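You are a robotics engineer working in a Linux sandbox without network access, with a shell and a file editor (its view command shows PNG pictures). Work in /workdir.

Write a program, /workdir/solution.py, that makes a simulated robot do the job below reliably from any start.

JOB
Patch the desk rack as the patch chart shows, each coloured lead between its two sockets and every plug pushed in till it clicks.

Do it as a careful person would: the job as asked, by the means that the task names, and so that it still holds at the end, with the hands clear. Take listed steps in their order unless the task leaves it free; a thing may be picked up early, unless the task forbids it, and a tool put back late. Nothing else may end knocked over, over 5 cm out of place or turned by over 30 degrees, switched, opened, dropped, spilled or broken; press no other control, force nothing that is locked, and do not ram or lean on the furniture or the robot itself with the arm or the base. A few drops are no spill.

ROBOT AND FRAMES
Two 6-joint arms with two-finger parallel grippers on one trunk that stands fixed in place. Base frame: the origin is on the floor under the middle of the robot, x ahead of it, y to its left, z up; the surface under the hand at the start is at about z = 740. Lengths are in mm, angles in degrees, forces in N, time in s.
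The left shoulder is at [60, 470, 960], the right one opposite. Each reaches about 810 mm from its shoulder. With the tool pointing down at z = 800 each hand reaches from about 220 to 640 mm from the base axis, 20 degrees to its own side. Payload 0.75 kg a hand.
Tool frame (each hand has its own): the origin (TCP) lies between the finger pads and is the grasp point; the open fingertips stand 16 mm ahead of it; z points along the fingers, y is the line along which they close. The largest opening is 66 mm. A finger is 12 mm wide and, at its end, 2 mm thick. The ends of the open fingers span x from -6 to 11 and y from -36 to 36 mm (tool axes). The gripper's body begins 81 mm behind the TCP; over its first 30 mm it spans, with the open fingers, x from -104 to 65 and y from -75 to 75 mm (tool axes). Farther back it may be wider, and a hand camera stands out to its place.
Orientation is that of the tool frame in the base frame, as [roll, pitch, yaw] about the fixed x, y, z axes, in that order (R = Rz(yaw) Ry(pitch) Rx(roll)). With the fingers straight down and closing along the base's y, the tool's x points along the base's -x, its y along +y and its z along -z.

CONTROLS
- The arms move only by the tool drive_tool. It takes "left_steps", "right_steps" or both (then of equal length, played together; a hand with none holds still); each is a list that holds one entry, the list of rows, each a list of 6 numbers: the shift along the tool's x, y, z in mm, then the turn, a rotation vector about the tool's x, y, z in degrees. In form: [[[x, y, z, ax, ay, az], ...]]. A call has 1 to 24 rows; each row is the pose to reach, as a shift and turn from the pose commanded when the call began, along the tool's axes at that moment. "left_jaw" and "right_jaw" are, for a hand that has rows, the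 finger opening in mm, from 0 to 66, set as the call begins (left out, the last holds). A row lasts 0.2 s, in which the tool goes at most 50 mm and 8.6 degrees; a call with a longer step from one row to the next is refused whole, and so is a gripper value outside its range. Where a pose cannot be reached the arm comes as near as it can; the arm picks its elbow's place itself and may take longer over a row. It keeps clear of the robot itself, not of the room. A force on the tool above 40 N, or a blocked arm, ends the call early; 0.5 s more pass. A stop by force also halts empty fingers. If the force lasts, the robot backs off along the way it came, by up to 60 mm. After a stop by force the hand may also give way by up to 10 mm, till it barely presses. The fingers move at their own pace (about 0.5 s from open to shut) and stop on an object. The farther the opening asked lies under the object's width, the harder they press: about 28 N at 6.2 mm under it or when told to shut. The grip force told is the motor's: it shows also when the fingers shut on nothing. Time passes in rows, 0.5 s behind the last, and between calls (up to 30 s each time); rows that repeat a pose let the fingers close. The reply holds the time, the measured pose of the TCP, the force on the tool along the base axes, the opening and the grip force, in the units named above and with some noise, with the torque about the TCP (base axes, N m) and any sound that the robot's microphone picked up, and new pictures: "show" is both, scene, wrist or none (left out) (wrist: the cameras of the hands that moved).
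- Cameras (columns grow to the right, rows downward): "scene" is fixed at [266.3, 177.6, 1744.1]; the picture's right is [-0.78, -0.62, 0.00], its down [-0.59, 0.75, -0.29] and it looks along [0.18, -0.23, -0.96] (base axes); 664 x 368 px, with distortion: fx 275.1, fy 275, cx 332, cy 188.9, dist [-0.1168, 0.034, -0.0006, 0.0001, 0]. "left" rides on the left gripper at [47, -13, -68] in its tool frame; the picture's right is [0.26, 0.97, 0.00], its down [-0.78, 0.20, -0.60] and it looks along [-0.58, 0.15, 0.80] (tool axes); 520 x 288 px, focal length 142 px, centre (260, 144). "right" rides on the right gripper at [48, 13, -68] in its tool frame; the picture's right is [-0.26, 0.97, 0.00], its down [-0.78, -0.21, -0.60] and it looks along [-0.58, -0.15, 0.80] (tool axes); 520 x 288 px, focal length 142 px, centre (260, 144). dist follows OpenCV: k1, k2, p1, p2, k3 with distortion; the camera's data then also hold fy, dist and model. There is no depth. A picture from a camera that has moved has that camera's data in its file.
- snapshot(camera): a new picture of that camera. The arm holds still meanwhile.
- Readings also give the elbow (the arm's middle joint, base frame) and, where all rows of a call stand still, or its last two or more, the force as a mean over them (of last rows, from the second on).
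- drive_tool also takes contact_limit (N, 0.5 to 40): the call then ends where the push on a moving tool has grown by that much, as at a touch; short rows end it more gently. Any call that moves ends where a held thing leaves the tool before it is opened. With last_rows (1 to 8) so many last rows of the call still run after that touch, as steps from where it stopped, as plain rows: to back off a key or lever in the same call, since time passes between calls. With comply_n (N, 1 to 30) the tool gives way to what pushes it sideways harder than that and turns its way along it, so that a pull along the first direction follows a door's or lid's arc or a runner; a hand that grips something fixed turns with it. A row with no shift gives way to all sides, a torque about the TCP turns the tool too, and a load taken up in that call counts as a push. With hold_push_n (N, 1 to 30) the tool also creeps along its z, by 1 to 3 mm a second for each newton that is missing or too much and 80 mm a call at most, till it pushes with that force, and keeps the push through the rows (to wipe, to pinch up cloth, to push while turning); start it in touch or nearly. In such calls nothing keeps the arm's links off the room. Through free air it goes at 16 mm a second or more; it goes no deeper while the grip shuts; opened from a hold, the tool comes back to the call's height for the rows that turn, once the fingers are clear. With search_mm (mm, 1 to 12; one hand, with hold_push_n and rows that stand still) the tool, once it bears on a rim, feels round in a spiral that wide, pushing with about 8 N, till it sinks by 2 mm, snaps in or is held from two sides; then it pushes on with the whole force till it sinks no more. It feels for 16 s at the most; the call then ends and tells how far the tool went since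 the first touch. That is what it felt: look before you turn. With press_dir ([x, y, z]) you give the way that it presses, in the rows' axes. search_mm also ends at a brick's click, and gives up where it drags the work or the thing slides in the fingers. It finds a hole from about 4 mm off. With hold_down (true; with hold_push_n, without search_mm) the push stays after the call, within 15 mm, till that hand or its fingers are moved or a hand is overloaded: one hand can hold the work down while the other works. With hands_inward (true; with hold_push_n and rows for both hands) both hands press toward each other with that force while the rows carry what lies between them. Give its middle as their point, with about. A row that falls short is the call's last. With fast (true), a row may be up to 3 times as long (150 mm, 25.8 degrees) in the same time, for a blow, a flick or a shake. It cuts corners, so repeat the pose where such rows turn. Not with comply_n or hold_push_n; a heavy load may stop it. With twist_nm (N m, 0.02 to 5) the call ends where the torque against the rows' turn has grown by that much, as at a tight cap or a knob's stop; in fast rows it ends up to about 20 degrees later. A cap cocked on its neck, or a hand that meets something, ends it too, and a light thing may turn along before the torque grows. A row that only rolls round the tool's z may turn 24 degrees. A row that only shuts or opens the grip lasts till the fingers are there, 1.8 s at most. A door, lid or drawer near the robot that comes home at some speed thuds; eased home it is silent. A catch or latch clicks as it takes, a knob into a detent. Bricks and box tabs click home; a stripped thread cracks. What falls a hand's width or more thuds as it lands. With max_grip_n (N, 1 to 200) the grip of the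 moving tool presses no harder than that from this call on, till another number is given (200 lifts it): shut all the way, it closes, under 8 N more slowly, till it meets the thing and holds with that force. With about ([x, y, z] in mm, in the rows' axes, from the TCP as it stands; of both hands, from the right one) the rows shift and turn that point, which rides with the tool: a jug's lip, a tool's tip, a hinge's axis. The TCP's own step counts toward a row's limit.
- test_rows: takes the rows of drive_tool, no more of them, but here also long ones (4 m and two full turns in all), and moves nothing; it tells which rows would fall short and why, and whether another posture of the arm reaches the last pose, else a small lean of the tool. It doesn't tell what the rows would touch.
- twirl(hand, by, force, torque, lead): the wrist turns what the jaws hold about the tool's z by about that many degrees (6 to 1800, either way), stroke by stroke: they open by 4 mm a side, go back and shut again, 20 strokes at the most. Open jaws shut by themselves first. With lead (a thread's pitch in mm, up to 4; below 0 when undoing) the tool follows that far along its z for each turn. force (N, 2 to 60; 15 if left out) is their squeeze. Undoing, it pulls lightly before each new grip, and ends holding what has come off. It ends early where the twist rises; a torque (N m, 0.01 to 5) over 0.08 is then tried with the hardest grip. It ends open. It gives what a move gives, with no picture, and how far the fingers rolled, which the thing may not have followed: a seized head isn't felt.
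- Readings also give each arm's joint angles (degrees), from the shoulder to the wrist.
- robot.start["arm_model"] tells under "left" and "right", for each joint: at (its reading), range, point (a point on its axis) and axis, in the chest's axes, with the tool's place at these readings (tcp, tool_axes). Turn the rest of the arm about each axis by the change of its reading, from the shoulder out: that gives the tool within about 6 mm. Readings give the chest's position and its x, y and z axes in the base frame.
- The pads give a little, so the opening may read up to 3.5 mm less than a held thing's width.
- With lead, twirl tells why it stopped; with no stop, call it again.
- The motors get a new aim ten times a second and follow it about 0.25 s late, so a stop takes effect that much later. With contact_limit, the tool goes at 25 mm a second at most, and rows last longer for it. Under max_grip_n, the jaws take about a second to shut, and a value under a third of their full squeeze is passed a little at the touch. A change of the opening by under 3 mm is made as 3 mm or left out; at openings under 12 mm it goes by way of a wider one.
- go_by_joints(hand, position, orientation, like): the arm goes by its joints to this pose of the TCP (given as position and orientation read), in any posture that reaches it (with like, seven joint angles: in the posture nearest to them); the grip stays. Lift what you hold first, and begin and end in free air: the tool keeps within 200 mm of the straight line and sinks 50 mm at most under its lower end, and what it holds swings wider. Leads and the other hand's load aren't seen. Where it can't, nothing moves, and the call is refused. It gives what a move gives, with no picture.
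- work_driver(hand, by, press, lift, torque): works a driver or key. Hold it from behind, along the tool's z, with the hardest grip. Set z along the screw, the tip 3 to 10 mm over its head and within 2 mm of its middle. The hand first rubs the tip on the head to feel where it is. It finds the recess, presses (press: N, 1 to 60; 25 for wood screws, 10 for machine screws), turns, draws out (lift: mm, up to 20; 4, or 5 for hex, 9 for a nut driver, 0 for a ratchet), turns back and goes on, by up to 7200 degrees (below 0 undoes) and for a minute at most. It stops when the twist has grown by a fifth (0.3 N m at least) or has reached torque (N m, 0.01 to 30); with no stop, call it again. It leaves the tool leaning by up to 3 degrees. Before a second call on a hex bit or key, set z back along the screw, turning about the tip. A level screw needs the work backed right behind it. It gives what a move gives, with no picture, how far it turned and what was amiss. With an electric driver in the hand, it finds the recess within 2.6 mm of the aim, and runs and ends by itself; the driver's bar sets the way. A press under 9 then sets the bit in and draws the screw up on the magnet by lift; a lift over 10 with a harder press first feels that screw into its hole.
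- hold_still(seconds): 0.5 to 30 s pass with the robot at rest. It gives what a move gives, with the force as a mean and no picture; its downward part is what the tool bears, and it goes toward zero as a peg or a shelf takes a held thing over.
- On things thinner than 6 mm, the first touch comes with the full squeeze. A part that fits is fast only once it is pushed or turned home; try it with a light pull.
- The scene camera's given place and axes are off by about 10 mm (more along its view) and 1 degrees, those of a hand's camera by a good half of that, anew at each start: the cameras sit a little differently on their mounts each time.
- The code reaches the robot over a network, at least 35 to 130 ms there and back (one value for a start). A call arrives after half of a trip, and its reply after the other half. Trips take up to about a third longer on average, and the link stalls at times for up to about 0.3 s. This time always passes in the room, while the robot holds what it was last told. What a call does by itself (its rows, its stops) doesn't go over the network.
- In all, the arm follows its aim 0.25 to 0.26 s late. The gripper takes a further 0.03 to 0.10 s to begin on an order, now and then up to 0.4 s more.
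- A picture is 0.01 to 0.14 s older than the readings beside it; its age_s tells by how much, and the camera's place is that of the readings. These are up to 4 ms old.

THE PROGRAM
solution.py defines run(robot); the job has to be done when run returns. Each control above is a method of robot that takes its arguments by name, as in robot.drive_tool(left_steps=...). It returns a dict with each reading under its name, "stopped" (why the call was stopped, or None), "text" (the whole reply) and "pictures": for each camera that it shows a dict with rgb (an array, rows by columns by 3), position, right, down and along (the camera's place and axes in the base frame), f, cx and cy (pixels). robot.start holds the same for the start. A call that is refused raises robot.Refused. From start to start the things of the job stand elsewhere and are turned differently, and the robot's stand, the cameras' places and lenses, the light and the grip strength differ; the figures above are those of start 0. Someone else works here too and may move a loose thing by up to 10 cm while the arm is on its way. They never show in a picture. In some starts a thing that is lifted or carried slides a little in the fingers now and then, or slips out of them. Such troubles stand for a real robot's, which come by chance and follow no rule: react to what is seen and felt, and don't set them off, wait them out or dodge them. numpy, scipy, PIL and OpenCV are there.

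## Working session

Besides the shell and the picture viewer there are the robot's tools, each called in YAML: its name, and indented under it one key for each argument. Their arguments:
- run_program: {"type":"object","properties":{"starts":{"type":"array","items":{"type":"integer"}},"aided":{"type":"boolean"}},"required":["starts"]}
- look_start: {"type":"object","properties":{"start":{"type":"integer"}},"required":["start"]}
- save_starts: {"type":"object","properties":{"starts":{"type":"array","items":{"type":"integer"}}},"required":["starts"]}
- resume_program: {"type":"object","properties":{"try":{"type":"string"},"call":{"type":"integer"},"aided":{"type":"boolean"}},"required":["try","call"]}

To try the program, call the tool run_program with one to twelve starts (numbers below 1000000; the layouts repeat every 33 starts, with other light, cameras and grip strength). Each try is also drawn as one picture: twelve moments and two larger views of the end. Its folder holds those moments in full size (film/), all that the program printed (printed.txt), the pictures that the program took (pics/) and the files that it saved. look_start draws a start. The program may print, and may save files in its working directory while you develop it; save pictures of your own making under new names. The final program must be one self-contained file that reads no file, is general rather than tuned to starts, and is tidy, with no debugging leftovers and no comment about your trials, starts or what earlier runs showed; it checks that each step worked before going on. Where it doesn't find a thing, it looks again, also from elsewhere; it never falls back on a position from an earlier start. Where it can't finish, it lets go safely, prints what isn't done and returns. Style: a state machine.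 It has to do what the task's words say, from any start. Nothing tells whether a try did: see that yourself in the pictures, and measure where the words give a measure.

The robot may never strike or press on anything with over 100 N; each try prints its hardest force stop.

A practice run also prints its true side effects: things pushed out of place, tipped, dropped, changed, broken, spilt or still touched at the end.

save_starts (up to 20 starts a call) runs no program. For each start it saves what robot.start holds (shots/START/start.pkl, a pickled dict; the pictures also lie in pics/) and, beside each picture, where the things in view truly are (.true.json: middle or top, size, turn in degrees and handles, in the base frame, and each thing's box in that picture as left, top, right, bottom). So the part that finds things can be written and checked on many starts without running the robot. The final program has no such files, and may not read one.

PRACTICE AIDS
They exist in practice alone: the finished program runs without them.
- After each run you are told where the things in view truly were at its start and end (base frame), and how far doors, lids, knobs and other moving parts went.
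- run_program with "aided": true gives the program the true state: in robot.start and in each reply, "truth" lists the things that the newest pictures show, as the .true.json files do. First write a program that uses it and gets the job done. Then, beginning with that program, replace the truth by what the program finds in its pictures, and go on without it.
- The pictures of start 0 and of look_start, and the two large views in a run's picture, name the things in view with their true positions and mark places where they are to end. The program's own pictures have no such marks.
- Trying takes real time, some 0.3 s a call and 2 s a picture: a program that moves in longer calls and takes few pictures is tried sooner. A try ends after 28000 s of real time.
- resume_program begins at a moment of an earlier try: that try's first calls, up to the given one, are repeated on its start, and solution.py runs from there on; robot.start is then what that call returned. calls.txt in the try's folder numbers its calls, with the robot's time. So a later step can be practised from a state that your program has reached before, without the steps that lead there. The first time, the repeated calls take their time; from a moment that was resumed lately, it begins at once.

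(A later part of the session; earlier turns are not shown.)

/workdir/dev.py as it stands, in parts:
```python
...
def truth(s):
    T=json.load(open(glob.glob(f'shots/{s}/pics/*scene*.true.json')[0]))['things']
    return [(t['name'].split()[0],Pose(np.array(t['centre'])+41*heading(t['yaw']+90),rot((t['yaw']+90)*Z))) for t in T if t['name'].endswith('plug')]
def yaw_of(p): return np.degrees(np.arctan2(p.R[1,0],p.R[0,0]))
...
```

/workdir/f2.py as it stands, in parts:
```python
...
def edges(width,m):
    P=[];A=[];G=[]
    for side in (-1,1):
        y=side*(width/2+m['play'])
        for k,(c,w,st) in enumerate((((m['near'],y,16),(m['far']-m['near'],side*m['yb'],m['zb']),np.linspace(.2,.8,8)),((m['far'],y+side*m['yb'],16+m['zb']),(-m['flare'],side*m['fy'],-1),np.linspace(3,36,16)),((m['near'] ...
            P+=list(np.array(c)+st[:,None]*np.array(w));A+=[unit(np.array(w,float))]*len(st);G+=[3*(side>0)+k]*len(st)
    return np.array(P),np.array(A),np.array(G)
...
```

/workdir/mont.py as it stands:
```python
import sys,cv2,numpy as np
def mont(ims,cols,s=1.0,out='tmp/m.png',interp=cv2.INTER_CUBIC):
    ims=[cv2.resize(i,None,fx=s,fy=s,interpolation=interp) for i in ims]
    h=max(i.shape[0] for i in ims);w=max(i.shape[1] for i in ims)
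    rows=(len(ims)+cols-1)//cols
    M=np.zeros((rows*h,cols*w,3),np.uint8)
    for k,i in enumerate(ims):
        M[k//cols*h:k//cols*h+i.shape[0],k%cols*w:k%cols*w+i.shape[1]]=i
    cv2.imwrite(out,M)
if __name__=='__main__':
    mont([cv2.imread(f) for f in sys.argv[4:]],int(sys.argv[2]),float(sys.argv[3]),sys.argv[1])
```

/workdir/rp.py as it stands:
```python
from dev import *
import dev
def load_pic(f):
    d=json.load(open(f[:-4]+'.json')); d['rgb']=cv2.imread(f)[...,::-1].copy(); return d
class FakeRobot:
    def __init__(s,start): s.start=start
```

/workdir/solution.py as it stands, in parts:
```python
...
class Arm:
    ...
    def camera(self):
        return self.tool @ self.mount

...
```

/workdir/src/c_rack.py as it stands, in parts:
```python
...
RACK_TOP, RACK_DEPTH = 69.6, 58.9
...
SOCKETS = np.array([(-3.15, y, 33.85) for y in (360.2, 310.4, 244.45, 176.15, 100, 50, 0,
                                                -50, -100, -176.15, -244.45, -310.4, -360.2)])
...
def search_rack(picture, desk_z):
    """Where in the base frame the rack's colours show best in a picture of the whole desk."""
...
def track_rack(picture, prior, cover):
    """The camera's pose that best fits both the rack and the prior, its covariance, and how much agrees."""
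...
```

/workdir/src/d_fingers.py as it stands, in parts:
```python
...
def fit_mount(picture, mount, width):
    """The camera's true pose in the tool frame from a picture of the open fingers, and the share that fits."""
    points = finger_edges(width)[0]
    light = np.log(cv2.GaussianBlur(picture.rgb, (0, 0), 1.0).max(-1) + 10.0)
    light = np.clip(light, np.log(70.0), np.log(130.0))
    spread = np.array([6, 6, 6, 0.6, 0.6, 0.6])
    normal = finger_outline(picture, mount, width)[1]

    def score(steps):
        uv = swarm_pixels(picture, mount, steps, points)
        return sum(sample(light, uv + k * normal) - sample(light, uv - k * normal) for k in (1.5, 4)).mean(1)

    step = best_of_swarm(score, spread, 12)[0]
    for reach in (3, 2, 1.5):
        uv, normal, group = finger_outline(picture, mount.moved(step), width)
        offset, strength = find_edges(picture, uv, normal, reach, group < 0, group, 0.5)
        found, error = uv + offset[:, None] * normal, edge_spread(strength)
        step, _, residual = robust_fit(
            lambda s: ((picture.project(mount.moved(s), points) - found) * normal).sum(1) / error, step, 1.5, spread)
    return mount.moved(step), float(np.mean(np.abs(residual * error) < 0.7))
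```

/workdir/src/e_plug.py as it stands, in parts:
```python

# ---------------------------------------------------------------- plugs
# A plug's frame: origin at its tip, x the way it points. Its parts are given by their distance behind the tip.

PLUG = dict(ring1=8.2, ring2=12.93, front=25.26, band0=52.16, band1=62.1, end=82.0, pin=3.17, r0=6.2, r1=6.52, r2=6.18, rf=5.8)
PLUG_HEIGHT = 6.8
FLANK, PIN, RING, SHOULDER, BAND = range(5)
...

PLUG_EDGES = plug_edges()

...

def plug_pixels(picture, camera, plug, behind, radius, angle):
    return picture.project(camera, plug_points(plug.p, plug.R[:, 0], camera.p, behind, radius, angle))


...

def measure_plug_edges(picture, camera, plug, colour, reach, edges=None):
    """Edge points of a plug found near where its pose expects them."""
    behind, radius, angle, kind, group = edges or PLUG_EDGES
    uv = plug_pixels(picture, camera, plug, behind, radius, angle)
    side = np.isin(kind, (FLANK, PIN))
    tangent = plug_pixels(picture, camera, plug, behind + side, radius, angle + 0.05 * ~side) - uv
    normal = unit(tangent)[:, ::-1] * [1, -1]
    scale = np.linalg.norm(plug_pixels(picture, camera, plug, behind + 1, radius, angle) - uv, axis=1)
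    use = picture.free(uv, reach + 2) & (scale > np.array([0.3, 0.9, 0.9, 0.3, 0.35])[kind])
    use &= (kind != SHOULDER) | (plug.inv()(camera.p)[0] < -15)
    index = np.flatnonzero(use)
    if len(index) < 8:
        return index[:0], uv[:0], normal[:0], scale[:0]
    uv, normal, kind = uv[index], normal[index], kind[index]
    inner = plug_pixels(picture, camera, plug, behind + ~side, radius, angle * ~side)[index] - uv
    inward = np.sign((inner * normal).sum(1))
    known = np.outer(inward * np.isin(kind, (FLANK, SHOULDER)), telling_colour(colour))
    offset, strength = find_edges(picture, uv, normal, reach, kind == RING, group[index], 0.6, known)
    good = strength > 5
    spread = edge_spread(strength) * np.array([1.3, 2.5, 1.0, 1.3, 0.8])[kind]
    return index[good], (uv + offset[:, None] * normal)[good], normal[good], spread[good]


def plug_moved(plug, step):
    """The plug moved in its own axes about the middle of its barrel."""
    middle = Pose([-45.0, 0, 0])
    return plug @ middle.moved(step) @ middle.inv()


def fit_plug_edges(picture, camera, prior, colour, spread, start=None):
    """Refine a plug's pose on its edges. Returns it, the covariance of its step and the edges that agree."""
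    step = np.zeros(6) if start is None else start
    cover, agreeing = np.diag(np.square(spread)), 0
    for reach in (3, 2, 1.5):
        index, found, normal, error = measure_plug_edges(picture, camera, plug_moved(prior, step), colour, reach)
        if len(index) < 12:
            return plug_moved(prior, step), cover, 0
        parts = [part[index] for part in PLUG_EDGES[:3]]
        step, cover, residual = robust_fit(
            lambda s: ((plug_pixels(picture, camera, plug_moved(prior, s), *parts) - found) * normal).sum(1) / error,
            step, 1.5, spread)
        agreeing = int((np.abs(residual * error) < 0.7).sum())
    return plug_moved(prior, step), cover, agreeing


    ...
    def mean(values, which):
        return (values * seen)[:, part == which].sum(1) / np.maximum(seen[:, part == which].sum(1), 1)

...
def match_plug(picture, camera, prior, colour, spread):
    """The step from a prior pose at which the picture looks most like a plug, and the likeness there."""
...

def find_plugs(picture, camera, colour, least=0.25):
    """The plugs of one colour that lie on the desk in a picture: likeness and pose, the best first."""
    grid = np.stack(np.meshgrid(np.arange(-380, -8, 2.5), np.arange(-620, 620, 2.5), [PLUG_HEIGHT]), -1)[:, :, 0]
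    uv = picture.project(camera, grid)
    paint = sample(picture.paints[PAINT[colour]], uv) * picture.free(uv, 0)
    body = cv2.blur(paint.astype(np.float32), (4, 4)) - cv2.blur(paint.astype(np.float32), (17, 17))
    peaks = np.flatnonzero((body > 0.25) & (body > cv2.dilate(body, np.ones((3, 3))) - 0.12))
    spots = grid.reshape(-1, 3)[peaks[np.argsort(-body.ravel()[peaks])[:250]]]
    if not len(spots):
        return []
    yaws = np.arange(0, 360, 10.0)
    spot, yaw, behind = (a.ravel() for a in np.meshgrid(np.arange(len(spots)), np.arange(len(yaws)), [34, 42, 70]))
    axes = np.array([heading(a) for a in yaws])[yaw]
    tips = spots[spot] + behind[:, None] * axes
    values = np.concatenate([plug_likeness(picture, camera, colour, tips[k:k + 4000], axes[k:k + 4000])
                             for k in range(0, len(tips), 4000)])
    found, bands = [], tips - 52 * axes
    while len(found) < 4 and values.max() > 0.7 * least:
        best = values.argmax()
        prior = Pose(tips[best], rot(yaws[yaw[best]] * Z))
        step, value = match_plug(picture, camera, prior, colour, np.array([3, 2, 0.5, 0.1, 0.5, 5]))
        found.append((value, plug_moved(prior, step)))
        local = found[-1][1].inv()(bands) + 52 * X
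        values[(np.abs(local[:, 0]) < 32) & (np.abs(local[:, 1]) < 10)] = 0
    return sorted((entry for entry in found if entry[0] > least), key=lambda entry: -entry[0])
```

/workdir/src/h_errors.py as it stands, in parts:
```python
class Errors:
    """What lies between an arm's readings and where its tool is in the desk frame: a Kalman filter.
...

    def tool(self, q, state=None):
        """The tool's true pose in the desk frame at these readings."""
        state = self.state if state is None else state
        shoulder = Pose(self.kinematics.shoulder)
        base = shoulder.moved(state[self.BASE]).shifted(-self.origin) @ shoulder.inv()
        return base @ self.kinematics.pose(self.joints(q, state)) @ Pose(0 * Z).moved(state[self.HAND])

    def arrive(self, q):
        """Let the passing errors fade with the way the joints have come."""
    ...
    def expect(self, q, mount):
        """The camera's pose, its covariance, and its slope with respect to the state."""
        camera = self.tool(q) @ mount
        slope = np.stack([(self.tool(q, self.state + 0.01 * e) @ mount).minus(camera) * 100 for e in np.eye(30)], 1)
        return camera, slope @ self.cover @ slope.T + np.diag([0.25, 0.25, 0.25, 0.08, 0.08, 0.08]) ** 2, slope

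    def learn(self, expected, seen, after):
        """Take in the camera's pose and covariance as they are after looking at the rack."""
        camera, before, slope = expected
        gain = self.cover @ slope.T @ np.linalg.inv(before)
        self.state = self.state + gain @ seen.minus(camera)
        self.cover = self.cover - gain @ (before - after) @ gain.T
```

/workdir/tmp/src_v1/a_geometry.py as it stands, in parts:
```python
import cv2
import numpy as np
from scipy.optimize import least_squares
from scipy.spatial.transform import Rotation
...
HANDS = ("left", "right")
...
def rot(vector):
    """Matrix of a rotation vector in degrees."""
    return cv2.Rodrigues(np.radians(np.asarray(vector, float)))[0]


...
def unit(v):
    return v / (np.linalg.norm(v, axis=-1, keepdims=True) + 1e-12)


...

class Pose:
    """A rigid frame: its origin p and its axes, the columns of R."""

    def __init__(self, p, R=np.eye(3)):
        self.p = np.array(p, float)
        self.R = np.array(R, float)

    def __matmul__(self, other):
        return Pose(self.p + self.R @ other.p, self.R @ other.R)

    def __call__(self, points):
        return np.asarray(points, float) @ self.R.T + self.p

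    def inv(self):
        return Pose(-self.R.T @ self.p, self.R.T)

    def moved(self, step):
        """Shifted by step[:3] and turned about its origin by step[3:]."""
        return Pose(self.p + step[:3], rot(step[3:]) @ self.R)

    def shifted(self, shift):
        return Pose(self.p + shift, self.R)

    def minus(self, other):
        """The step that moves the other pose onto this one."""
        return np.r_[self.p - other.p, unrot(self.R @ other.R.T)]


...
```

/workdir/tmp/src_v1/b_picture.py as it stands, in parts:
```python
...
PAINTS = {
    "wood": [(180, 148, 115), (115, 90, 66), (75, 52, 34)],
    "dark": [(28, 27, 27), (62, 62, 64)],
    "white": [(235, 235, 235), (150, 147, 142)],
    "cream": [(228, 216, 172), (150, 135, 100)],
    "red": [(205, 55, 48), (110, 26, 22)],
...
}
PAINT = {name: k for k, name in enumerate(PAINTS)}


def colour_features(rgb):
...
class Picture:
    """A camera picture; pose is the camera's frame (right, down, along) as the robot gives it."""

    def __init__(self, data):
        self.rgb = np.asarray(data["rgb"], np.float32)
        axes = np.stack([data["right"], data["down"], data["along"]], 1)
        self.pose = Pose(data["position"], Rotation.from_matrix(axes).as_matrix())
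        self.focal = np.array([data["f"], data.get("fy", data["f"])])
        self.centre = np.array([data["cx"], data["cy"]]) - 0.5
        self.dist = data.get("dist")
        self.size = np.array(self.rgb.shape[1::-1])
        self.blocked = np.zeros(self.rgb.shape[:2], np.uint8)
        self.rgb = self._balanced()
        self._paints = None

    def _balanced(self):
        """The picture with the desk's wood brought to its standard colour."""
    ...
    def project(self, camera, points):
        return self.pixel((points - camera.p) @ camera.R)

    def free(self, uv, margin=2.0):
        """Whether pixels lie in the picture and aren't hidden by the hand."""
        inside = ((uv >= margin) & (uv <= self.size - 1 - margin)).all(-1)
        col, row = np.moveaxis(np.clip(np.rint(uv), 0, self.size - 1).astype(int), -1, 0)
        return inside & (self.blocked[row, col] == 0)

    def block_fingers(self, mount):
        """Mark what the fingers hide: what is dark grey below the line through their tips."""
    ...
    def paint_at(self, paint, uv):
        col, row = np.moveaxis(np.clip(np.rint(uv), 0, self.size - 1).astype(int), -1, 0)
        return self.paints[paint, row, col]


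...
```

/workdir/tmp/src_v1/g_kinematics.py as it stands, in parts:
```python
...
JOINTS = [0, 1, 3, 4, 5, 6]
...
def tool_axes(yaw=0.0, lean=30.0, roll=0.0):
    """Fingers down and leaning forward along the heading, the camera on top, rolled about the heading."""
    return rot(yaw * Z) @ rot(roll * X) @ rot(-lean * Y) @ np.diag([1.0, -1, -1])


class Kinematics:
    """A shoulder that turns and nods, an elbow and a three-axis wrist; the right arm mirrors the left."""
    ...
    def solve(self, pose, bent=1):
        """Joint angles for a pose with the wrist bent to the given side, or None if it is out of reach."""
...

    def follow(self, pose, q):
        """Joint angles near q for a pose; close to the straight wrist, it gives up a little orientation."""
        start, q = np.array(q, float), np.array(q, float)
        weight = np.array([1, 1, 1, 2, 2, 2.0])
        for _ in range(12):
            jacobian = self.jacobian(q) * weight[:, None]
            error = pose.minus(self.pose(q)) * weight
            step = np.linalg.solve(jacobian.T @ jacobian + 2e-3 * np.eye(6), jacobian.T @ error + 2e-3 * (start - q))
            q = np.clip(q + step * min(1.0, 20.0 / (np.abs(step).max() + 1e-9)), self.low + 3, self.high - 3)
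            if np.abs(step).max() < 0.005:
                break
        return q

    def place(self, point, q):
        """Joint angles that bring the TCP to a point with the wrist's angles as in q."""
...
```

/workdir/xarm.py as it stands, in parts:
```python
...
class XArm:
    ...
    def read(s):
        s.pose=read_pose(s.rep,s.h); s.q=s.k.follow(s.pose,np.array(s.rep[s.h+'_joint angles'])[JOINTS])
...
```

```bash
cd /workdir && cp -r src tmp/src_v2 && python - <<'E'
import re
p='src/a_geometry.py'; s=open(p).read()
s=s.replace('''import cv2
import numpy as np
''','''from collections import Counter, namedtuple
from functools import lru_cache
from itertools import product

import cv2
import numpy as np
''')
s=s.replace('''class Pose:''','''def yaw_of(pose):
    return np.degrees(np.arctan2(pose.R[1, 0], pose.R[0, 0]))


class Pose:''')
open(p,'w').write(s)

p='src/b_picture.py'; s=open(p).read()
s=s.replace('''    """A camera picture; pose is the camera's frame (right, down, along) as the robot gives it."""
''','''    """A camera picture. The camera's frame (right, down, along) is pose as the robot gives it, and camera
    as it truly is in the desk frame."""
''')
s=s.replace('''        self._paints = None

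    def _balanced''','''        self.camera = self._paints = None

    def _balanced''')
s=s.replace('''PAINT = {name: k for k, name in enumerate(PAINTS)}
''','''PAINT = {name: k for k, name in enumerate(PAINTS)}
LEAD_COLOURS = ("red", "yellow", "blue", "white", "green")
''')
open(p,'w').write(s)

p='src/e_plug.py'; s=open(p).read()
a=s.index('PLUG = dict'); b=s.index('PLUG_EDGES = plug_edges()')
s=s[:a]+'''PLUG_LENGTH, PLUG_HEIGHT, HOME_DEPTH, CABLE_LENGTH = 82.0, 6.8, 25.0, 350.0
FLANK, RING, SHOULDER, BAND = range(4)
BODY, BY_BAND, ON_BAND, BESIDE, NOSE = range(5)


def plug_edges():
    """Edge points of a plug: distance behind the tip, radius, angle from the side facing the camera, kind, group."""
    rows = []

    def add(behind, radius, angle, kind):
        group = rows[-1][-1] + 1 if rows else 0
        rows.extend([*row, kind, group] for row in zip(*np.broadcast_arrays(behind, radius, angle)))

    for angle in (-90, 90):
        for behind in (np.linspace(28, 38, 7), np.linspace(40, 50, 6), np.linspace(65, 73, 5)):
            add(behind, np.interp(behind, [28, 57, 73], [6.2, 6.52, 6.18]), angle, FLANK)
    for behind in (8.2, 12.93):
        add(behind, 3.17, np.linspace(-40, 40, 5), RING)
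    add(25.26, 5.8, np.linspace(-50, 50, 9), SHOULDER)
    for behind in (52.16, 62.1):
        add(behind, 6.52, np.linspace(-55, 55, 11), BAND)
    rows = np.array(rows)
    return rows[:, 0], rows[:, 1], np.radians(rows[:, 2]), rows[:, 3].astype(int), rows[:, 4].astype(int)


'''+s[b:]
s=s.replace('def measure_plug_edges(picture, camera, plug, colour, reach, edges=None):','def measure_plug_edges(picture, plug, colour, reach):')
s=s.replace('edges or PLUG_EDGES','PLUG_EDGES').replace('np.isin(kind, (FLANK, PIN))','kind == FLANK')
s=s.replace('[0.3, 0.9, 0.9, 0.3, 0.35]','[0.3, 0.9, 0.3, 0.35]').replace('[1.3, 2.5, 1.0, 1.3, 0.8]','[1.3, 1.0, 1.3, 0.8]')
s=s.replace('(picture, camera, ','(picture, ').replace('picture.project(camera,','picture.project(picture.camera,').replace(' camera.p',' picture.camera.p').replace('(camera.p)','(picture.camera.p)')
s=s.replace('def fit_plug_edges(picture, prior, colour, spread, start=None):','def fit_plug_edges(picture, prior, colour, spread, step):')
s=s.replace('''    """Refine a plug's pose on its edges. Returns it, the covariance of its step and the edges that agree."""
    step = np.zeros(6) if start is None else start
    cover, agreeing = np.diag(np.square(spread)), 0
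''','''    """Refine a plug's step from a prior pose on its edges. Returns its pose and how many edge points agree."""
    agreeing = 0
''').replace('return plug_moved(prior, step), cover, 0','return plug_moved(prior, step), 0').replace('step, cover, residual = robust_fit','step, _, residual = robust_fit').replace('return plug_moved(prior, step), cover, agreeing','return plug_moved(prior, step), agreeing')
s=s.replace('''def find_plugs(''','''def recognise_plug(picture, prior, colour, spread):
    """The pose of a plug expected near a prior pose, its likeness, and how many edge points agree."""
    spread = np.array(spread, float)
    step, likeness = match_plug(picture, prior, colour, spread)
    plug, agreeing = fit_plug_edges(picture, prior, colour, spread, step)
    return plug, likeness, agreeing


def level(plug):
    """The plug as it would lie flat on the desk."""
    return Pose([*plug.p[:2], PLUG_HEIGHT], rot(yaw_of(plug) * Z))


def in_socket(socket, depth, roll=0.0):
    """A plug on a socket's axis, its tip that far in."""
    return Pose(SOCKETS[socket] + depth * X, rot(roll * X))


def hide_plug(picture, plug):
    """Mark the pixels of a plug's barrel as blocked."""
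    behind, angle = np.array(list(product((26, 55, 80), np.radians([-90, 90])))).T
    outline = plug_pixels(picture, plug, behind, np.full(6, 7.0), angle)
    if np.abs(outline).max() < 2000:
        cv2.fillConvexPoly(picture.blocked, cv2.convexHull(np.rint(outline).astype(np.int32)), 1)


def find_plugs(''')
open(p,'w').write(s)

p='src/g_kinematics.py'; s=open(p).read()
s=s.replace('''    def follow(self''','''    def strain(self, q):
        """How ill a posture suits fine work: a stretched elbow, a straight or twisted wrist, a joint near its stop."""
        bend, twist = q[2] - self.crook, q[3] + q[5]
        if bend < 17 or np.any(q < self.low + 8) or np.any(q > self.high - 8) or not -290 < twist < -20:
            return np.inf
        return (max(40 - bend, 0) / 16) ** 2 + (max(22 - abs(q[4]), 0) / 14) ** 2 + (q[3] / 130) ** 4

    def least_step(self, q, point, step, weight):
        """The smallest change of the joints that about gives a weighted step of the tool at a point."""
        jacobian = self.jacobian(q, point) * weight[:, None]
        return np.linalg.solve(jacobian.T @ jacobian + np.eye(6), jacobian.T @ (step * weight))

    def follow(self''')
s=s.replace('\n# ------','\n\n# ------',1) if not s.startswith('\n\n') else s
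open(p,'w').write(s)

p='src/h_errors.py'; s=open(p).read()
s=s.replace('''    def tool(self, q, state=None):
        """The tool's true pose in the desk frame at these readings."""
        state = self.state if state is None else state
        shoulder = Pose(self.kinematics.shoulder)
        base = shoulder.moved(state[self.BASE]).shifted(-self.origin) @ shoulder.inv()
        return base @ self''','''    def base(self, state):
        """The base frame's pose in the desk frame."""
        shoulder = Pose(self.kinematics.shoulder)
        return shoulder.moved(state[self.BASE]).shifted(-self.origin) @ shoulder.inv()

    def tool(self, q, state=None):
        """The tool's true pose in the desk frame at these readings."""
        state = self.state if state is None else state
        return self.base(state) @ self''')
open(p,'w').write(s)
E
cat > src/i_arm.py <<'E'


# ---------------------------------------------------------------- one arm

FRICTION = np.array([0.2, 0.95, 0.4, 0.45, 0.25, 0.45])     # half the band in which a joint sticks, degrees
SAG = np.array([0.0, 0.5, 0.1, 0.0, 0.1, 0.0])              # how far a joint hangs beyond its command, degrees
STIFFNESS = np.array([2.5, 6.0, 6.0, 1.5, 2.5, 0.5])        # N m a degree


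class Interrupted(Exception):
    """A move ended before its last row, or there is no way to make it."""


class Arm:
    """Moves in the desk frame. The joints stick and sag, so each command leads its aim by a learnt amount."""

    def __init__(self, robot, hand):
        self.robot, self.hand = robot, hand
        self.kinematics = Kinematics(robot.start, hand)
        self.side = self.kinematics.side
        self.take(robot.start)
        droop = self.q[[1, 2, 4]].sum() - 180.0
        self.command = self.q - np.array([self.q[0] - self.q[5], 0.7 * droop, 0.15 * droop, self.q[3], 0.15 * droop, 0])
        self.bias, self.band = -SAG, FRICTION
        self.mount = self.errors = None
        self.clicked = self.sees_rack = False

    def take(self, reply):
        self.reply = reply
        self.reading = Pose(reply[self.hand + "_position"], Rotation.from_euler(
            "xyz", reply[self.hand + "_orientation"], degrees=True).as_matrix())
        self.q = self.kinematics.follow(self.reading, np.array(reply[self.hand + "_joint angles"])[JOINTS])
        self.width = reply[self.hand + "_gripper_width"]
        self.force = np.array(reply[self.hand + "_ft_force"])
        self.pictures = dict(reply.get("pictures") or {})

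    @property
    def tool(self):
        return self.errors.tool(self.q)

    def posture(self, pose):
        """The strain of the best posture for a pose of the tool, and roughly its readings."""
        ideal = self.errors.base(self.errors.state).inv() @ pose
        best = np.inf, None
        for bent in (1, -1):
            q = self.kinematics.solve(ideal, bent)
            if q is None:
                break
            q -= self.errors.state[Errors.OFFSET]
            best = min(best, (self.kinematics.strain(q), q), key=lambda entry: entry[0])
        return best

    def joints_for(self, pose, q):
        """Readings close to given ones at which the tool truly is at a pose."""
        for _ in range(3):
            q = self.kinematics.follow(self.kinematics.pose(q) @ self.errors.tool(q).inv() @ pose, q)
        return q

    def play(self, commands, jaw=None, show=False):
        """Send joint commands as rows, split where a step is too long for one."""
        path = [self.command]
        for q in commands:
            step = self.kinematics.pose(q).minus(self.kinematics.pose(path[-1]))
            parts = int(max(np.linalg.norm(step[:3]) / 44, np.linalg.norm(step[3:]) / 7.6)) + 1
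            path += list(np.linspace(path[-1], q, parts + 1)[1:])
        for first in range(1, len(path), 24):
            part = path[first:first + 24]
            origin = self.kinematics.pose(self.command).inv()
            rows = [(origin @ self.kinematics.pose(q)).minus(Pose(0 * Z)).tolist() for q in part]
            arguments = {self.hand + "_steps": [rows]}
            if jaw is not None:
                arguments[self.hand + "_jaw"] = float(jaw)
            if show and first + 24 >= len(path):
                arguments["show"] = "wrist"
            try:
                self.take(self.robot.drive_tool(**arguments))
            except self.robot.Refused as refusal:
                raise Interrupted(str(refusal))
            self.command = part[-1]
            self.clicked |= any(word in line for line in self.reply["text"].splitlines() if "heard" in line
                                for word in ("snap", "click"))
            if self.reply["stopped"] or "out of reach" in self.reply["text"]:
                self.command, self.bias = self.q, -SAG
                raise Interrupted(self.reply["stopped"] or "out of reach")

    def relax(self, jaw=None, rows=3, show=False):
        """Stay put with the motors slack."""
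        self.play([self.q + self.bias] * rows, jaw, show)

    def glide(self, path, jaw=None, show=False, learn=True):
        """Go along a joint path with the friction made up for, ease into its end, and leave the motors slack."""
        start, end = self.q, path[-1]
        before = path[-2] if len(path) > 1 else start
        if np.abs(end - before).max() > 1.0:
            path = path[:-1] + [end + share * (before - end) for share in (0.35, 0.1, 0.0)]
        at, way, commands = start, np.zeros(6), []
        for q in path:
            moving = np.abs(q - at) > 0.025
            way, at = np.where(moving, np.sign(q - at), way), np.where(moving, q, at)
            commands.append(q + self.bias + way * self.band)
        self.play(commands + [commands[-1]] * 2 + [end + self.bias], jaw, show)
        if learn:
            short = self.kinematics.least_step(end, self.reading.p, self.kinematics.pose(end).minus(self.reading),
                                               np.array([1, 1, 1, 3, 3, 3]))
            stuck = (np.abs(self.q - start) < 0.03) & (np.abs(end - start) > 0.04)
            short = (np.clip(short, -0.5, 0.5) + 0.06 * way * stuck) * np.abs(way)
            self.bias = self.bias + 0.45 * short
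            self.band = np.clip(self.band + 0.25 * short * way, 0.3 * FRICTION, 2.0 * FRICTION)

    def route(self, start, end, pace=35.0):
        """A joint path on which the TCP goes straight while the wrist's joints turn evenly."""
        a, b = self.kinematics.pose(start).p, self.kinematics.pose(end).p
        count = int(max(np.linalg.norm(b - a) / pace, np.abs(end - start).max() / 7)) + 1
        return [self.kinematics.place(a + (b - a) * t, start + (end - start) * t)
                for t in np.arange(1, count + 1) / count]

    def go(self, pose, jaw=None, show=False, pace=35.0):
        """Go through free air to a pose, in the posture that suits it best."""
        q = self.posture(pose)[1]
        if q is None:
            raise Interrupted("out of reach")
        self.glide(self.route(self.q, self.joints_for(pose, q), pace), jaw, show)

    def slide(self, *poses, pace=10.0, jaw=None, show=False, learn=True):
        """Go in straight lines through some poses."""
        path = [self.q] * (1 if jaw is None else 3)
        for pose in poses:
            origin = self.errors.tool(path[-1])
            step = pose.minus(origin)
            count = int(max(np.linalg.norm(step[:3]), 3 * np.linalg.norm(step[3:])) / pace) + 1
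            for t in np.arange(1, count + 1) / count:
                path.append(self.joints_for(origin.moved(t * step), path[-1]))
        self.glide(path[1:], jaw, show, learn)

    def settle(self, pose, point, weight, within, tries=4):
        """Nudge the joints till a point of the tool is where the pose has it, each axis counted by its weight."""
        for left in range(tries, -1, -1):
            step = np.r_[pose(point) - self.tool(point), pose.minus(self.tool)[3:]]
            off = np.linalg.norm(step[:3] * weight)
            if off < within or not left:
                return off
            self.glide([self.q + self.kinematics.least_step(self.q, self.reading(point), step, np.r_[weight, 1, 1, 1])])

    def press(self, pose, point, force):
        """Hold a pose while pushing toward the rack through a point of the tool, making up for the joints' give."""
        q = self.joints_for(pose, self.q)
        way = np.sign(self.joints_for(pose.shifted(3 * X), q) - q)
        torque = force * np.degrees(self.kinematics.jacobian(q, self.kinematics.pose(q)(point))[0]) / 1000
        self.play([q + self.bias + way * self.band + torque / STIFFNESS] * 3)

    def picture(self):
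        """The hand camera's picture of this moment."""
        if self.hand not in self.pictures:
            self.play([self.command], show=True)
        return Picture(self.pictures.pop(self.hand))

    def calibrate_mount(self):
        """Find where the camera truly sits from a picture of the open fingers. Returns whether that worked."""
        picture = self.picture()
        self.mount, share = fit_mount(picture, self.reading.inv() @ picture.pose, self.width)
        return share > 0.75

    def look(self, picture=None):
        """Take a picture, and learn from the rack in it where the hand truly is."""
        picture = picture or self.picture()
        picture.block_fingers(self.mount)
        self.errors.arrive(self.q)
        expected = self.errors.expect(self.q, self.mount)
        seen, after, value, share = track_rack(picture, *expected[:2])
        self.sees_rack = value > 12 and share > 0.2
        if self.sees_rack:
            self.errors.learn(expected, seen, after)
        picture.camera = self.tool @ self.mount
        return picture
E
cat > src/j_grips.py <<'E'


# ---------------------------------------------------------------- grips

OPENING = 24.0
GRIP_PLACES = {42.0: 0.0, 49.0: 0.15, 57.0: 0.4, 66.0: 0.6, 72.0: 1.0}     # behind the tip, with each one's cost
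Move = namedtuple("Move", "cost arm colour plug grip behind socket direct")


def hand_points(opening):
    """Points round the fingers and on the gripper's body, in the tool frame."""
    fingers = [(x, side * (opening / 2 + share * (1.9 + 0.4 * t)), 16 - t)
               for t in (0, 8, 16, 26, 38, 50) for x in (-1.2 - 0.35 * t, 3.5 - 0.07 * t, 8.5 + 0.21 * t)
               for side in (-1, 1) for share in (0, 0.5, 1)]
    body = [*product((-104, -75), (-25, -8, 8, 25), (-81, -111)), *product((-20, 20), (-75, -55, 55, 75), [-81]),
            *product([65], (-30, 30), [-68])]
    return np.array(fingers + body, float)


HAND_POINTS = hand_points(OPENING)


def crowding(tool, seated):
    """The cost of a tool pose for coming close to plugs in their sockets; endless if it meets the rack or the desk."""
    x, y, z = tool(HAND_POINTS).T
    if np.minimum(x + 5, RACK_TOP + 5 - z).max() > 0 or z[HAND_POINTS[:, 2] < -60].min() < 10:
        return np.inf
    depth = max([np.minimum(np.minimum(11 - np.abs(y - SOCKETS[socket, 1]), 44 - z), x + 66).max()
                 for socket in seated] + [0.0])
    return (depth / 4) ** 2


def grip_pose(behind, lean, roll=0.0, turn=0.0):
    """The tool's pose in the frame of a plug that lies on the desk, with the open fingertips just off the desk."""
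    axes = tool_axes(turn, lean, roll)
    lowest = (HAND_POINTS[HAND_POINTS[:, 2] == 16] @ axes.T)[:, 2].min()
    reach = (0.3 - PLUG_HEIGHT - lowest) / np.cos(np.radians(roll))
    contact = np.array([3.0, 0, (reach + 3.0 * np.sin(np.radians(lean))) / np.cos(np.radians(lean))])
    return Pose(-behind * X - axes @ contact, axes)


def as_held(plug):
    """A plug's pose in the tool frame, rolled about its own axis till its y lies along the line of the jaws."""
    axis = plug.R[:, 0]
    up = unit(np.cross(axis, -Y * np.sign(axis[0])))
    return Pose(plug.p, np.stack([axis, np.cross(up, axis), up], 1))


def best_roll(arm, held, socket, seated):
    """The least cost of pushing a held plug home in a socket, and the roll about its axis that has it."""
    options = []
    for roll in -arm.side * np.array([0, -10, 10, 18, 26, 33, 40]):
        tool = in_socket(socket, HOME_DEPTH + 1, roll) @ held.inv()
        options.append((arm.posture(tool)[0] + crowding(tool, seated - {socket}) + (roll / 32) ** 2, roll))
    return min(options)


def clutter(pictures, points, colour, plug):
    """How surely a cable or another plug covers each point, in the picture that shows it freest."""
    values = []
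    for picture in pictures:
        uv = picture.project(picture.camera, points)
        across = unit(np.cross(points - picture.camera.p, plug.R[:, 0]))
        local = plug.inv()(points)
        apart = (np.abs(((points - plug.p) * across).sum(-1)) > 9.5) | (np.abs(local[..., 0] + 45) > 55)
        value = sum(picture.paint_at(PAINT[name], uv) * (apart | (name != colour)) for name in LEAD_COLOURS)
        values.append(np.where(picture.free(uv, 0), value, np.nan))
    values = np.fmin.reduce(values)
    return np.where(np.isnan(values), 0.25, values)


def hindrance(pictures, plug, colour, behind):
    """The cost of gripping a plug at a place, for what lies where the fingertips go."""
    spots = np.array(list(product(np.arange(-8, 8.1, 2) - behind, np.arange(-15, 15.1, 1.5), [-1.5])))
    covered = clutter(pictures, plug(spots), colour, plug)
    return 25 * np.maximum(covered - 0.3, 0).mean()


def best_move(arms, pictures, colour, plug, socket, seated):
    """The cheapest way to take a plug to a socket; failing that, to take it up so as to lay it down better."""
    places = {behind: cost + hindrance(pictures, plug, colour, behind) for behind, cost in GRIP_PLACES.items()}
    best = Move(np.inf, None, colour, plug, None, None, socket, False)
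    for arm, (behind, cost) in product(arms, sorted(places.items(), key=lambda entry: entry[1])):
        for lean, turn, extra in ((30, 0, 0.0), (24, 0, 0.2), (10, 0, 5.0), (10, 180, 6.0)):
            if cost + extra >= best.cost:
                continue
            grips = [(grip_pose(behind, lean, roll, turn), roll) for roll in (0, -7, 7, -13, 13)]
            taking, grip = min(((arm.posture(plug @ grip)[0] + crowding(plug @ grip, seated) + (roll / 11) ** 2, grip)
                                for grip, roll in grips), key=lambda entry: entry[0])
            if cost + extra + taking >= best.cost:
                continue
            pushing = best_roll(arm, as_held(grip.inv()), socket, seated)[0] if lean > 20 else np.inf
            total = cost + taking + max(extra, 5.0 if pushing > 5 else 0.0) + (pushing if pushing <= 5 else 0.0)
            if total < best.cost:
                best = Move(total, arm, colour, plug, grip, behind, socket, pushing <= 5)
    return best
E
cat > fe.py <<'E'
from rp import *
st=pickle.load(open('shots/0/start.pkl','rb'))
A=[Arm(FakeRobot(st),h) for h in HANDS]
CH={'red':(1,2),'yellow':(3,4),'blue':(5,9),'white':(6,10),'green':(7,11)}
import dev
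dev.hindrance=lambda *a:0
a=A[0]
for face in (505,555):
    a.errors=Errors(a.kinematics,[face,0,740],15)
    held=as_held(grip_pose(42,30).inv()); print(face,held.p)
    for yb in range(-120,460,40):
        a.errors.origin=np.array([face,yb,740.]); c,r=best_roll(a,held,6,{5,7}); q=a.posture(in_socket(6,26,r)@held.inv())[1]; print(yb,round(c,2),r,q)
O=pickle.load(open('tmp/org2.pkl','rb')); print(type(O), O[0] if isinstance(O,(list,dict)) else O[:3])
E
python fe.py
```

```text
505 [39.37  0.   31.92]
-120 inf -40.0 None
-80 0.66 -26.0 [  55.95   61.03   51.82  -22.53   31.77 -101.49]
-40 0.13 -10.0 [  56.4    61.18   48.33  -26.45   48.41 -107.04]
0 0.0 -0.0 [  55.92   58.92   52.36  -30.42   54.87 -109.33]
40 0.0 -0.0 [  53.51   51.53   67.37  -33.2    47.24 -106.55]
80 0.01 -0.0 [  50.8    45.83   78.99  -36.15   41.07 -104.44]
120 0.01 -0.0 [  47.74   41.1    88.68  -39.4    35.66 -102.66]
160 0.01 -0.0 [  44.26   37.04   97.01  -43.06   30.74 -101.06]
200 0.02 -0.0 [ 40.32  33.53 104.26 -47.21  26.16 -99.57]
240 0.03 -0.0 [ 35.86  30.5  110.53 -51.92  21.85 -98.12]
280 0.13 -0.0 [ 30.84  27.93 115.89 -57.28  17.74 -96.65]
320 0.15 10.0 [ 29.69  27.88 116.91 -62.4   25.27 -97.58]
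360 0.18 10.0 [ 23.96  25.88 121.14 -68.79  21.42 -95.8 ]
400 0.31 10.0 [ 17.66  24.36 124.4  -75.9   17.71 -93.91]
440 0.58 -18.0 [ -4.7   23.95 127.64 -84.97 -17.99 -90.28]
555 [39.37  0.   31.92]
-120 inf -40.0 None
-80 inf -40.0 None
-40 0.66 -26.0 [  49.48   60.63   52.66  -15.77   29.4  -112.28]
0 0.11 -10.0 [  50.     60.59   49.54  -23.76   45.3  -114.15]
40 0.0 -0.0 [  49.44   58.53   53.16  -29.03   51.53 -115.62]
80 0.0 -0.0 [  46.66   51.81   66.81  -31.39   44.27 -113.86]
120 0.0 -0.0 [  43.56   46.62   77.39  -33.77   38.3  -112.84]
160 0.01 -0.0 [  40.1    42.34   86.14  -36.2    33.04 -112.37]
200 0.01 -0.0 [  36.26   38.74   93.53  -38.65   28.26 -112.42]
240 0.01 -0.0 [  31.99   35.69   99.79  -40.99   23.82 -113.1 ]
280 0.04 -0.0 [  27.29   33.16  105.03  -42.96   19.66 -114.68]
320 0.12 10.0 [  26.23   33.06  106.02  -52.82   26.53 -111.26]
360 0.13 10.0 [  21.     31.12  110.07  -56.35   22.58 -111.78]
400 0.19 10.0 [  15.39   29.66  113.15  -59.54   18.79 -113.11]
440 0.39 10.0 [   9.45   28.67  115.23  -61.73   15.17 -115.79]Traceback (most recent call last):
  File "/workdir/fe.py", line 13, in <module>
    O=pickle.load(open('tmp/org2.pkl','rb')); print(type(O), O[0] if isinstance(O,(list,dict)) else O[:3])
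                                                             ~^^^
KeyError: 0
```

```bash
cd /workdir && cat > fe.py <<'E'
from rp import *
st=pickle.load(open('shots/0/start.pkl','rb'))
A=[Arm(FakeRobot(st),h) for h in HANDS]
CH={'red':(1,2),'yellow':(3,4),'blue':(5,9),'white':(6,10),'green':(7,11)}
import dev
dev.hindrance=lambda *a:0
ORG={}
for s in range(33):
    S=pickle.load(open(f'shots/{s}/start.pkl','rb')); sc=Picture(S['pictures']['scene']); org=search_rack(sc,740); cam,_,v,sh=track_rack(sc,sc.pose.shifted(-org),np.diag([12,12,12,1,1,1.])**2)
    o=(sc.pose@cam.inv()).p; o0=o.copy(); o=np.array([505+50*round((o[0]-505)/50),-10+50*round((o[1]+10)/50),740.]); ORG[s]=o
    for a in A: a.errors=Errors(a.kinematics,o,15)
    out=[];t=time.time(); T=truth(s)
    for c in CH:
        P=[p.shifted(-o) for k,p in T if k==c]
        if len(P)<2: out.append(c+'?'); continue
        M=[[best_move(A,[],c,level(p),k,set()) for k in CH[c]] for p in P]
        m=min(((M[0][0],M[1][1]),(M[0][1],M[1][0])),key=lambda e:e[0].cost+e[1].cost)
        out+=[f"{c[0]}{e.socket}:{e.cost:.1f}{e.arm.hand[0] if e.arm else ''}({yaw_of(e.plug):.0f})" for e in m if e.cost>1]
    print(s,o[:2],np.round(o0-o),round(v),round(sh,2),' '.join(out),round(time.time()-t,1))
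pickle.dump(ORG,open('tmp/ORG.pkl','wb'))
E
python fe.py
```

```text
0 [555. -60.] [ 6. 16.  9.] 37 0.33  0.3
1 [555.  40.] [ -9.   9. -13.] 44 0.33 b5:1.8l(13) w10:2.0r(5) g11:1.1r(25) 0.3
2 [555. -60.] [ 12.  -0. -18.] 36 0.32  0.2
3 [ 505. -110.] [12.  2. -2.] 37 0.33 g11:1.2r(5) 0.2
4 [555. -10.] [-9. -5.  0.] 32 0.23  0.2
5 [505. -10.] [ 22.  -9. -14.] 36 0.3  0.2
6 [555. -10.] [ 7.  0. -5.] 42 0.35  0.2
7 [555.  40.] [ -2.  -5. -10.] 40 0.3 b5:2.9r(-5) 0.2
8 [555.  40.] [-23. -17.  -9.] 41 0.34  0.2
9 [505.  40.] [-15.   3.   4.] 33 0.27 g7:6.0r(-163) g11:6.0r(162) 0.3
10 [555. -10.] [ 7. 15.  3.] 42 0.35  0.2
11 [555. -10.] [-21.   6.   0.] 37 0.31 y4:1.2l(-22) y3:1.1l(-22) b5:1.1r(89) b9:1.1r(60) 0.3
12 [505. -60.] [ 0. 16. 19.] 37 0.33  0.3
13 [555. -10.] [20. 15.  7.] 39 0.32  0.3
14 [555. -10.] [  4. -10.  13.] 40 0.33 y4:1.2l(-19) 0.3
15 [ 505. -110.] [  6. -15.  16.] 29 0.25 g11:1.2r(-10) 0.3
16 [555. -10.] [-3. 17.  2.] 39 0.31 g7:1.3r(16) 0.3
17 [505. -60.] [ 3.  5. 24.] 38 0.31  0.3
18 [555. -10.] [ 16. -14.  -6.] 38 0.34 w10:1.4r(-14) g11:1.2r(23) g7:1.0r(23) 0.3
19 [555.  40.] [12.  3.  8.] 39 0.32 b5:6.0r(-162) b9:6.0r(162) 0.3
20 [555. -10.] [ -1. -15.  -2.] 40 0.34 r2:2.0l(-157) r1:6.0l(165) 0.3
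21 [505.  90.] [-16.   6.  -4.] 29 0.2  0.3
22 [555. -10.] [-2. 12. -4.] 41 0.35 y3:1.1l(-30) 0.3
23 [555. -60.] [ 9. -3.  7.] 36 0.29  0.2
24 [555. -10.] [ 3.  7. 17.] 39 0.34 w10:1.8r(4) g7:1.3r(27) 0.4
25 [555.  40.] [-10.   4.  27.] 37 0.29 b5:2.9r(16) 0.2
26 [555. -10.] [6. 1. 4.] 37 0.32  0.2
27 [555. -10.] [ 15. -16.  10.] 40 0.36  0.2
28 [555. -10.] [19. 10. 13.] 39 0.29 y3:1.0l(-26) 0.3
29 [555. -10.] [-1. -4. 13.] 42 0.33 g7:1.3r(23) 0.2
30 [505. -10.] [-20. -11.  -4.] 33 0.25 g7:1.1r(19) 0.2
31 [555. -10.] [-20. -21.   0.] 36 0.31 g11:1.2r(22) 0.3
32 [555.  40.] [ 6. -3. -8.] 38 0.31 b5:2.9r(23) w10:5.0l(-35) 0.2
```

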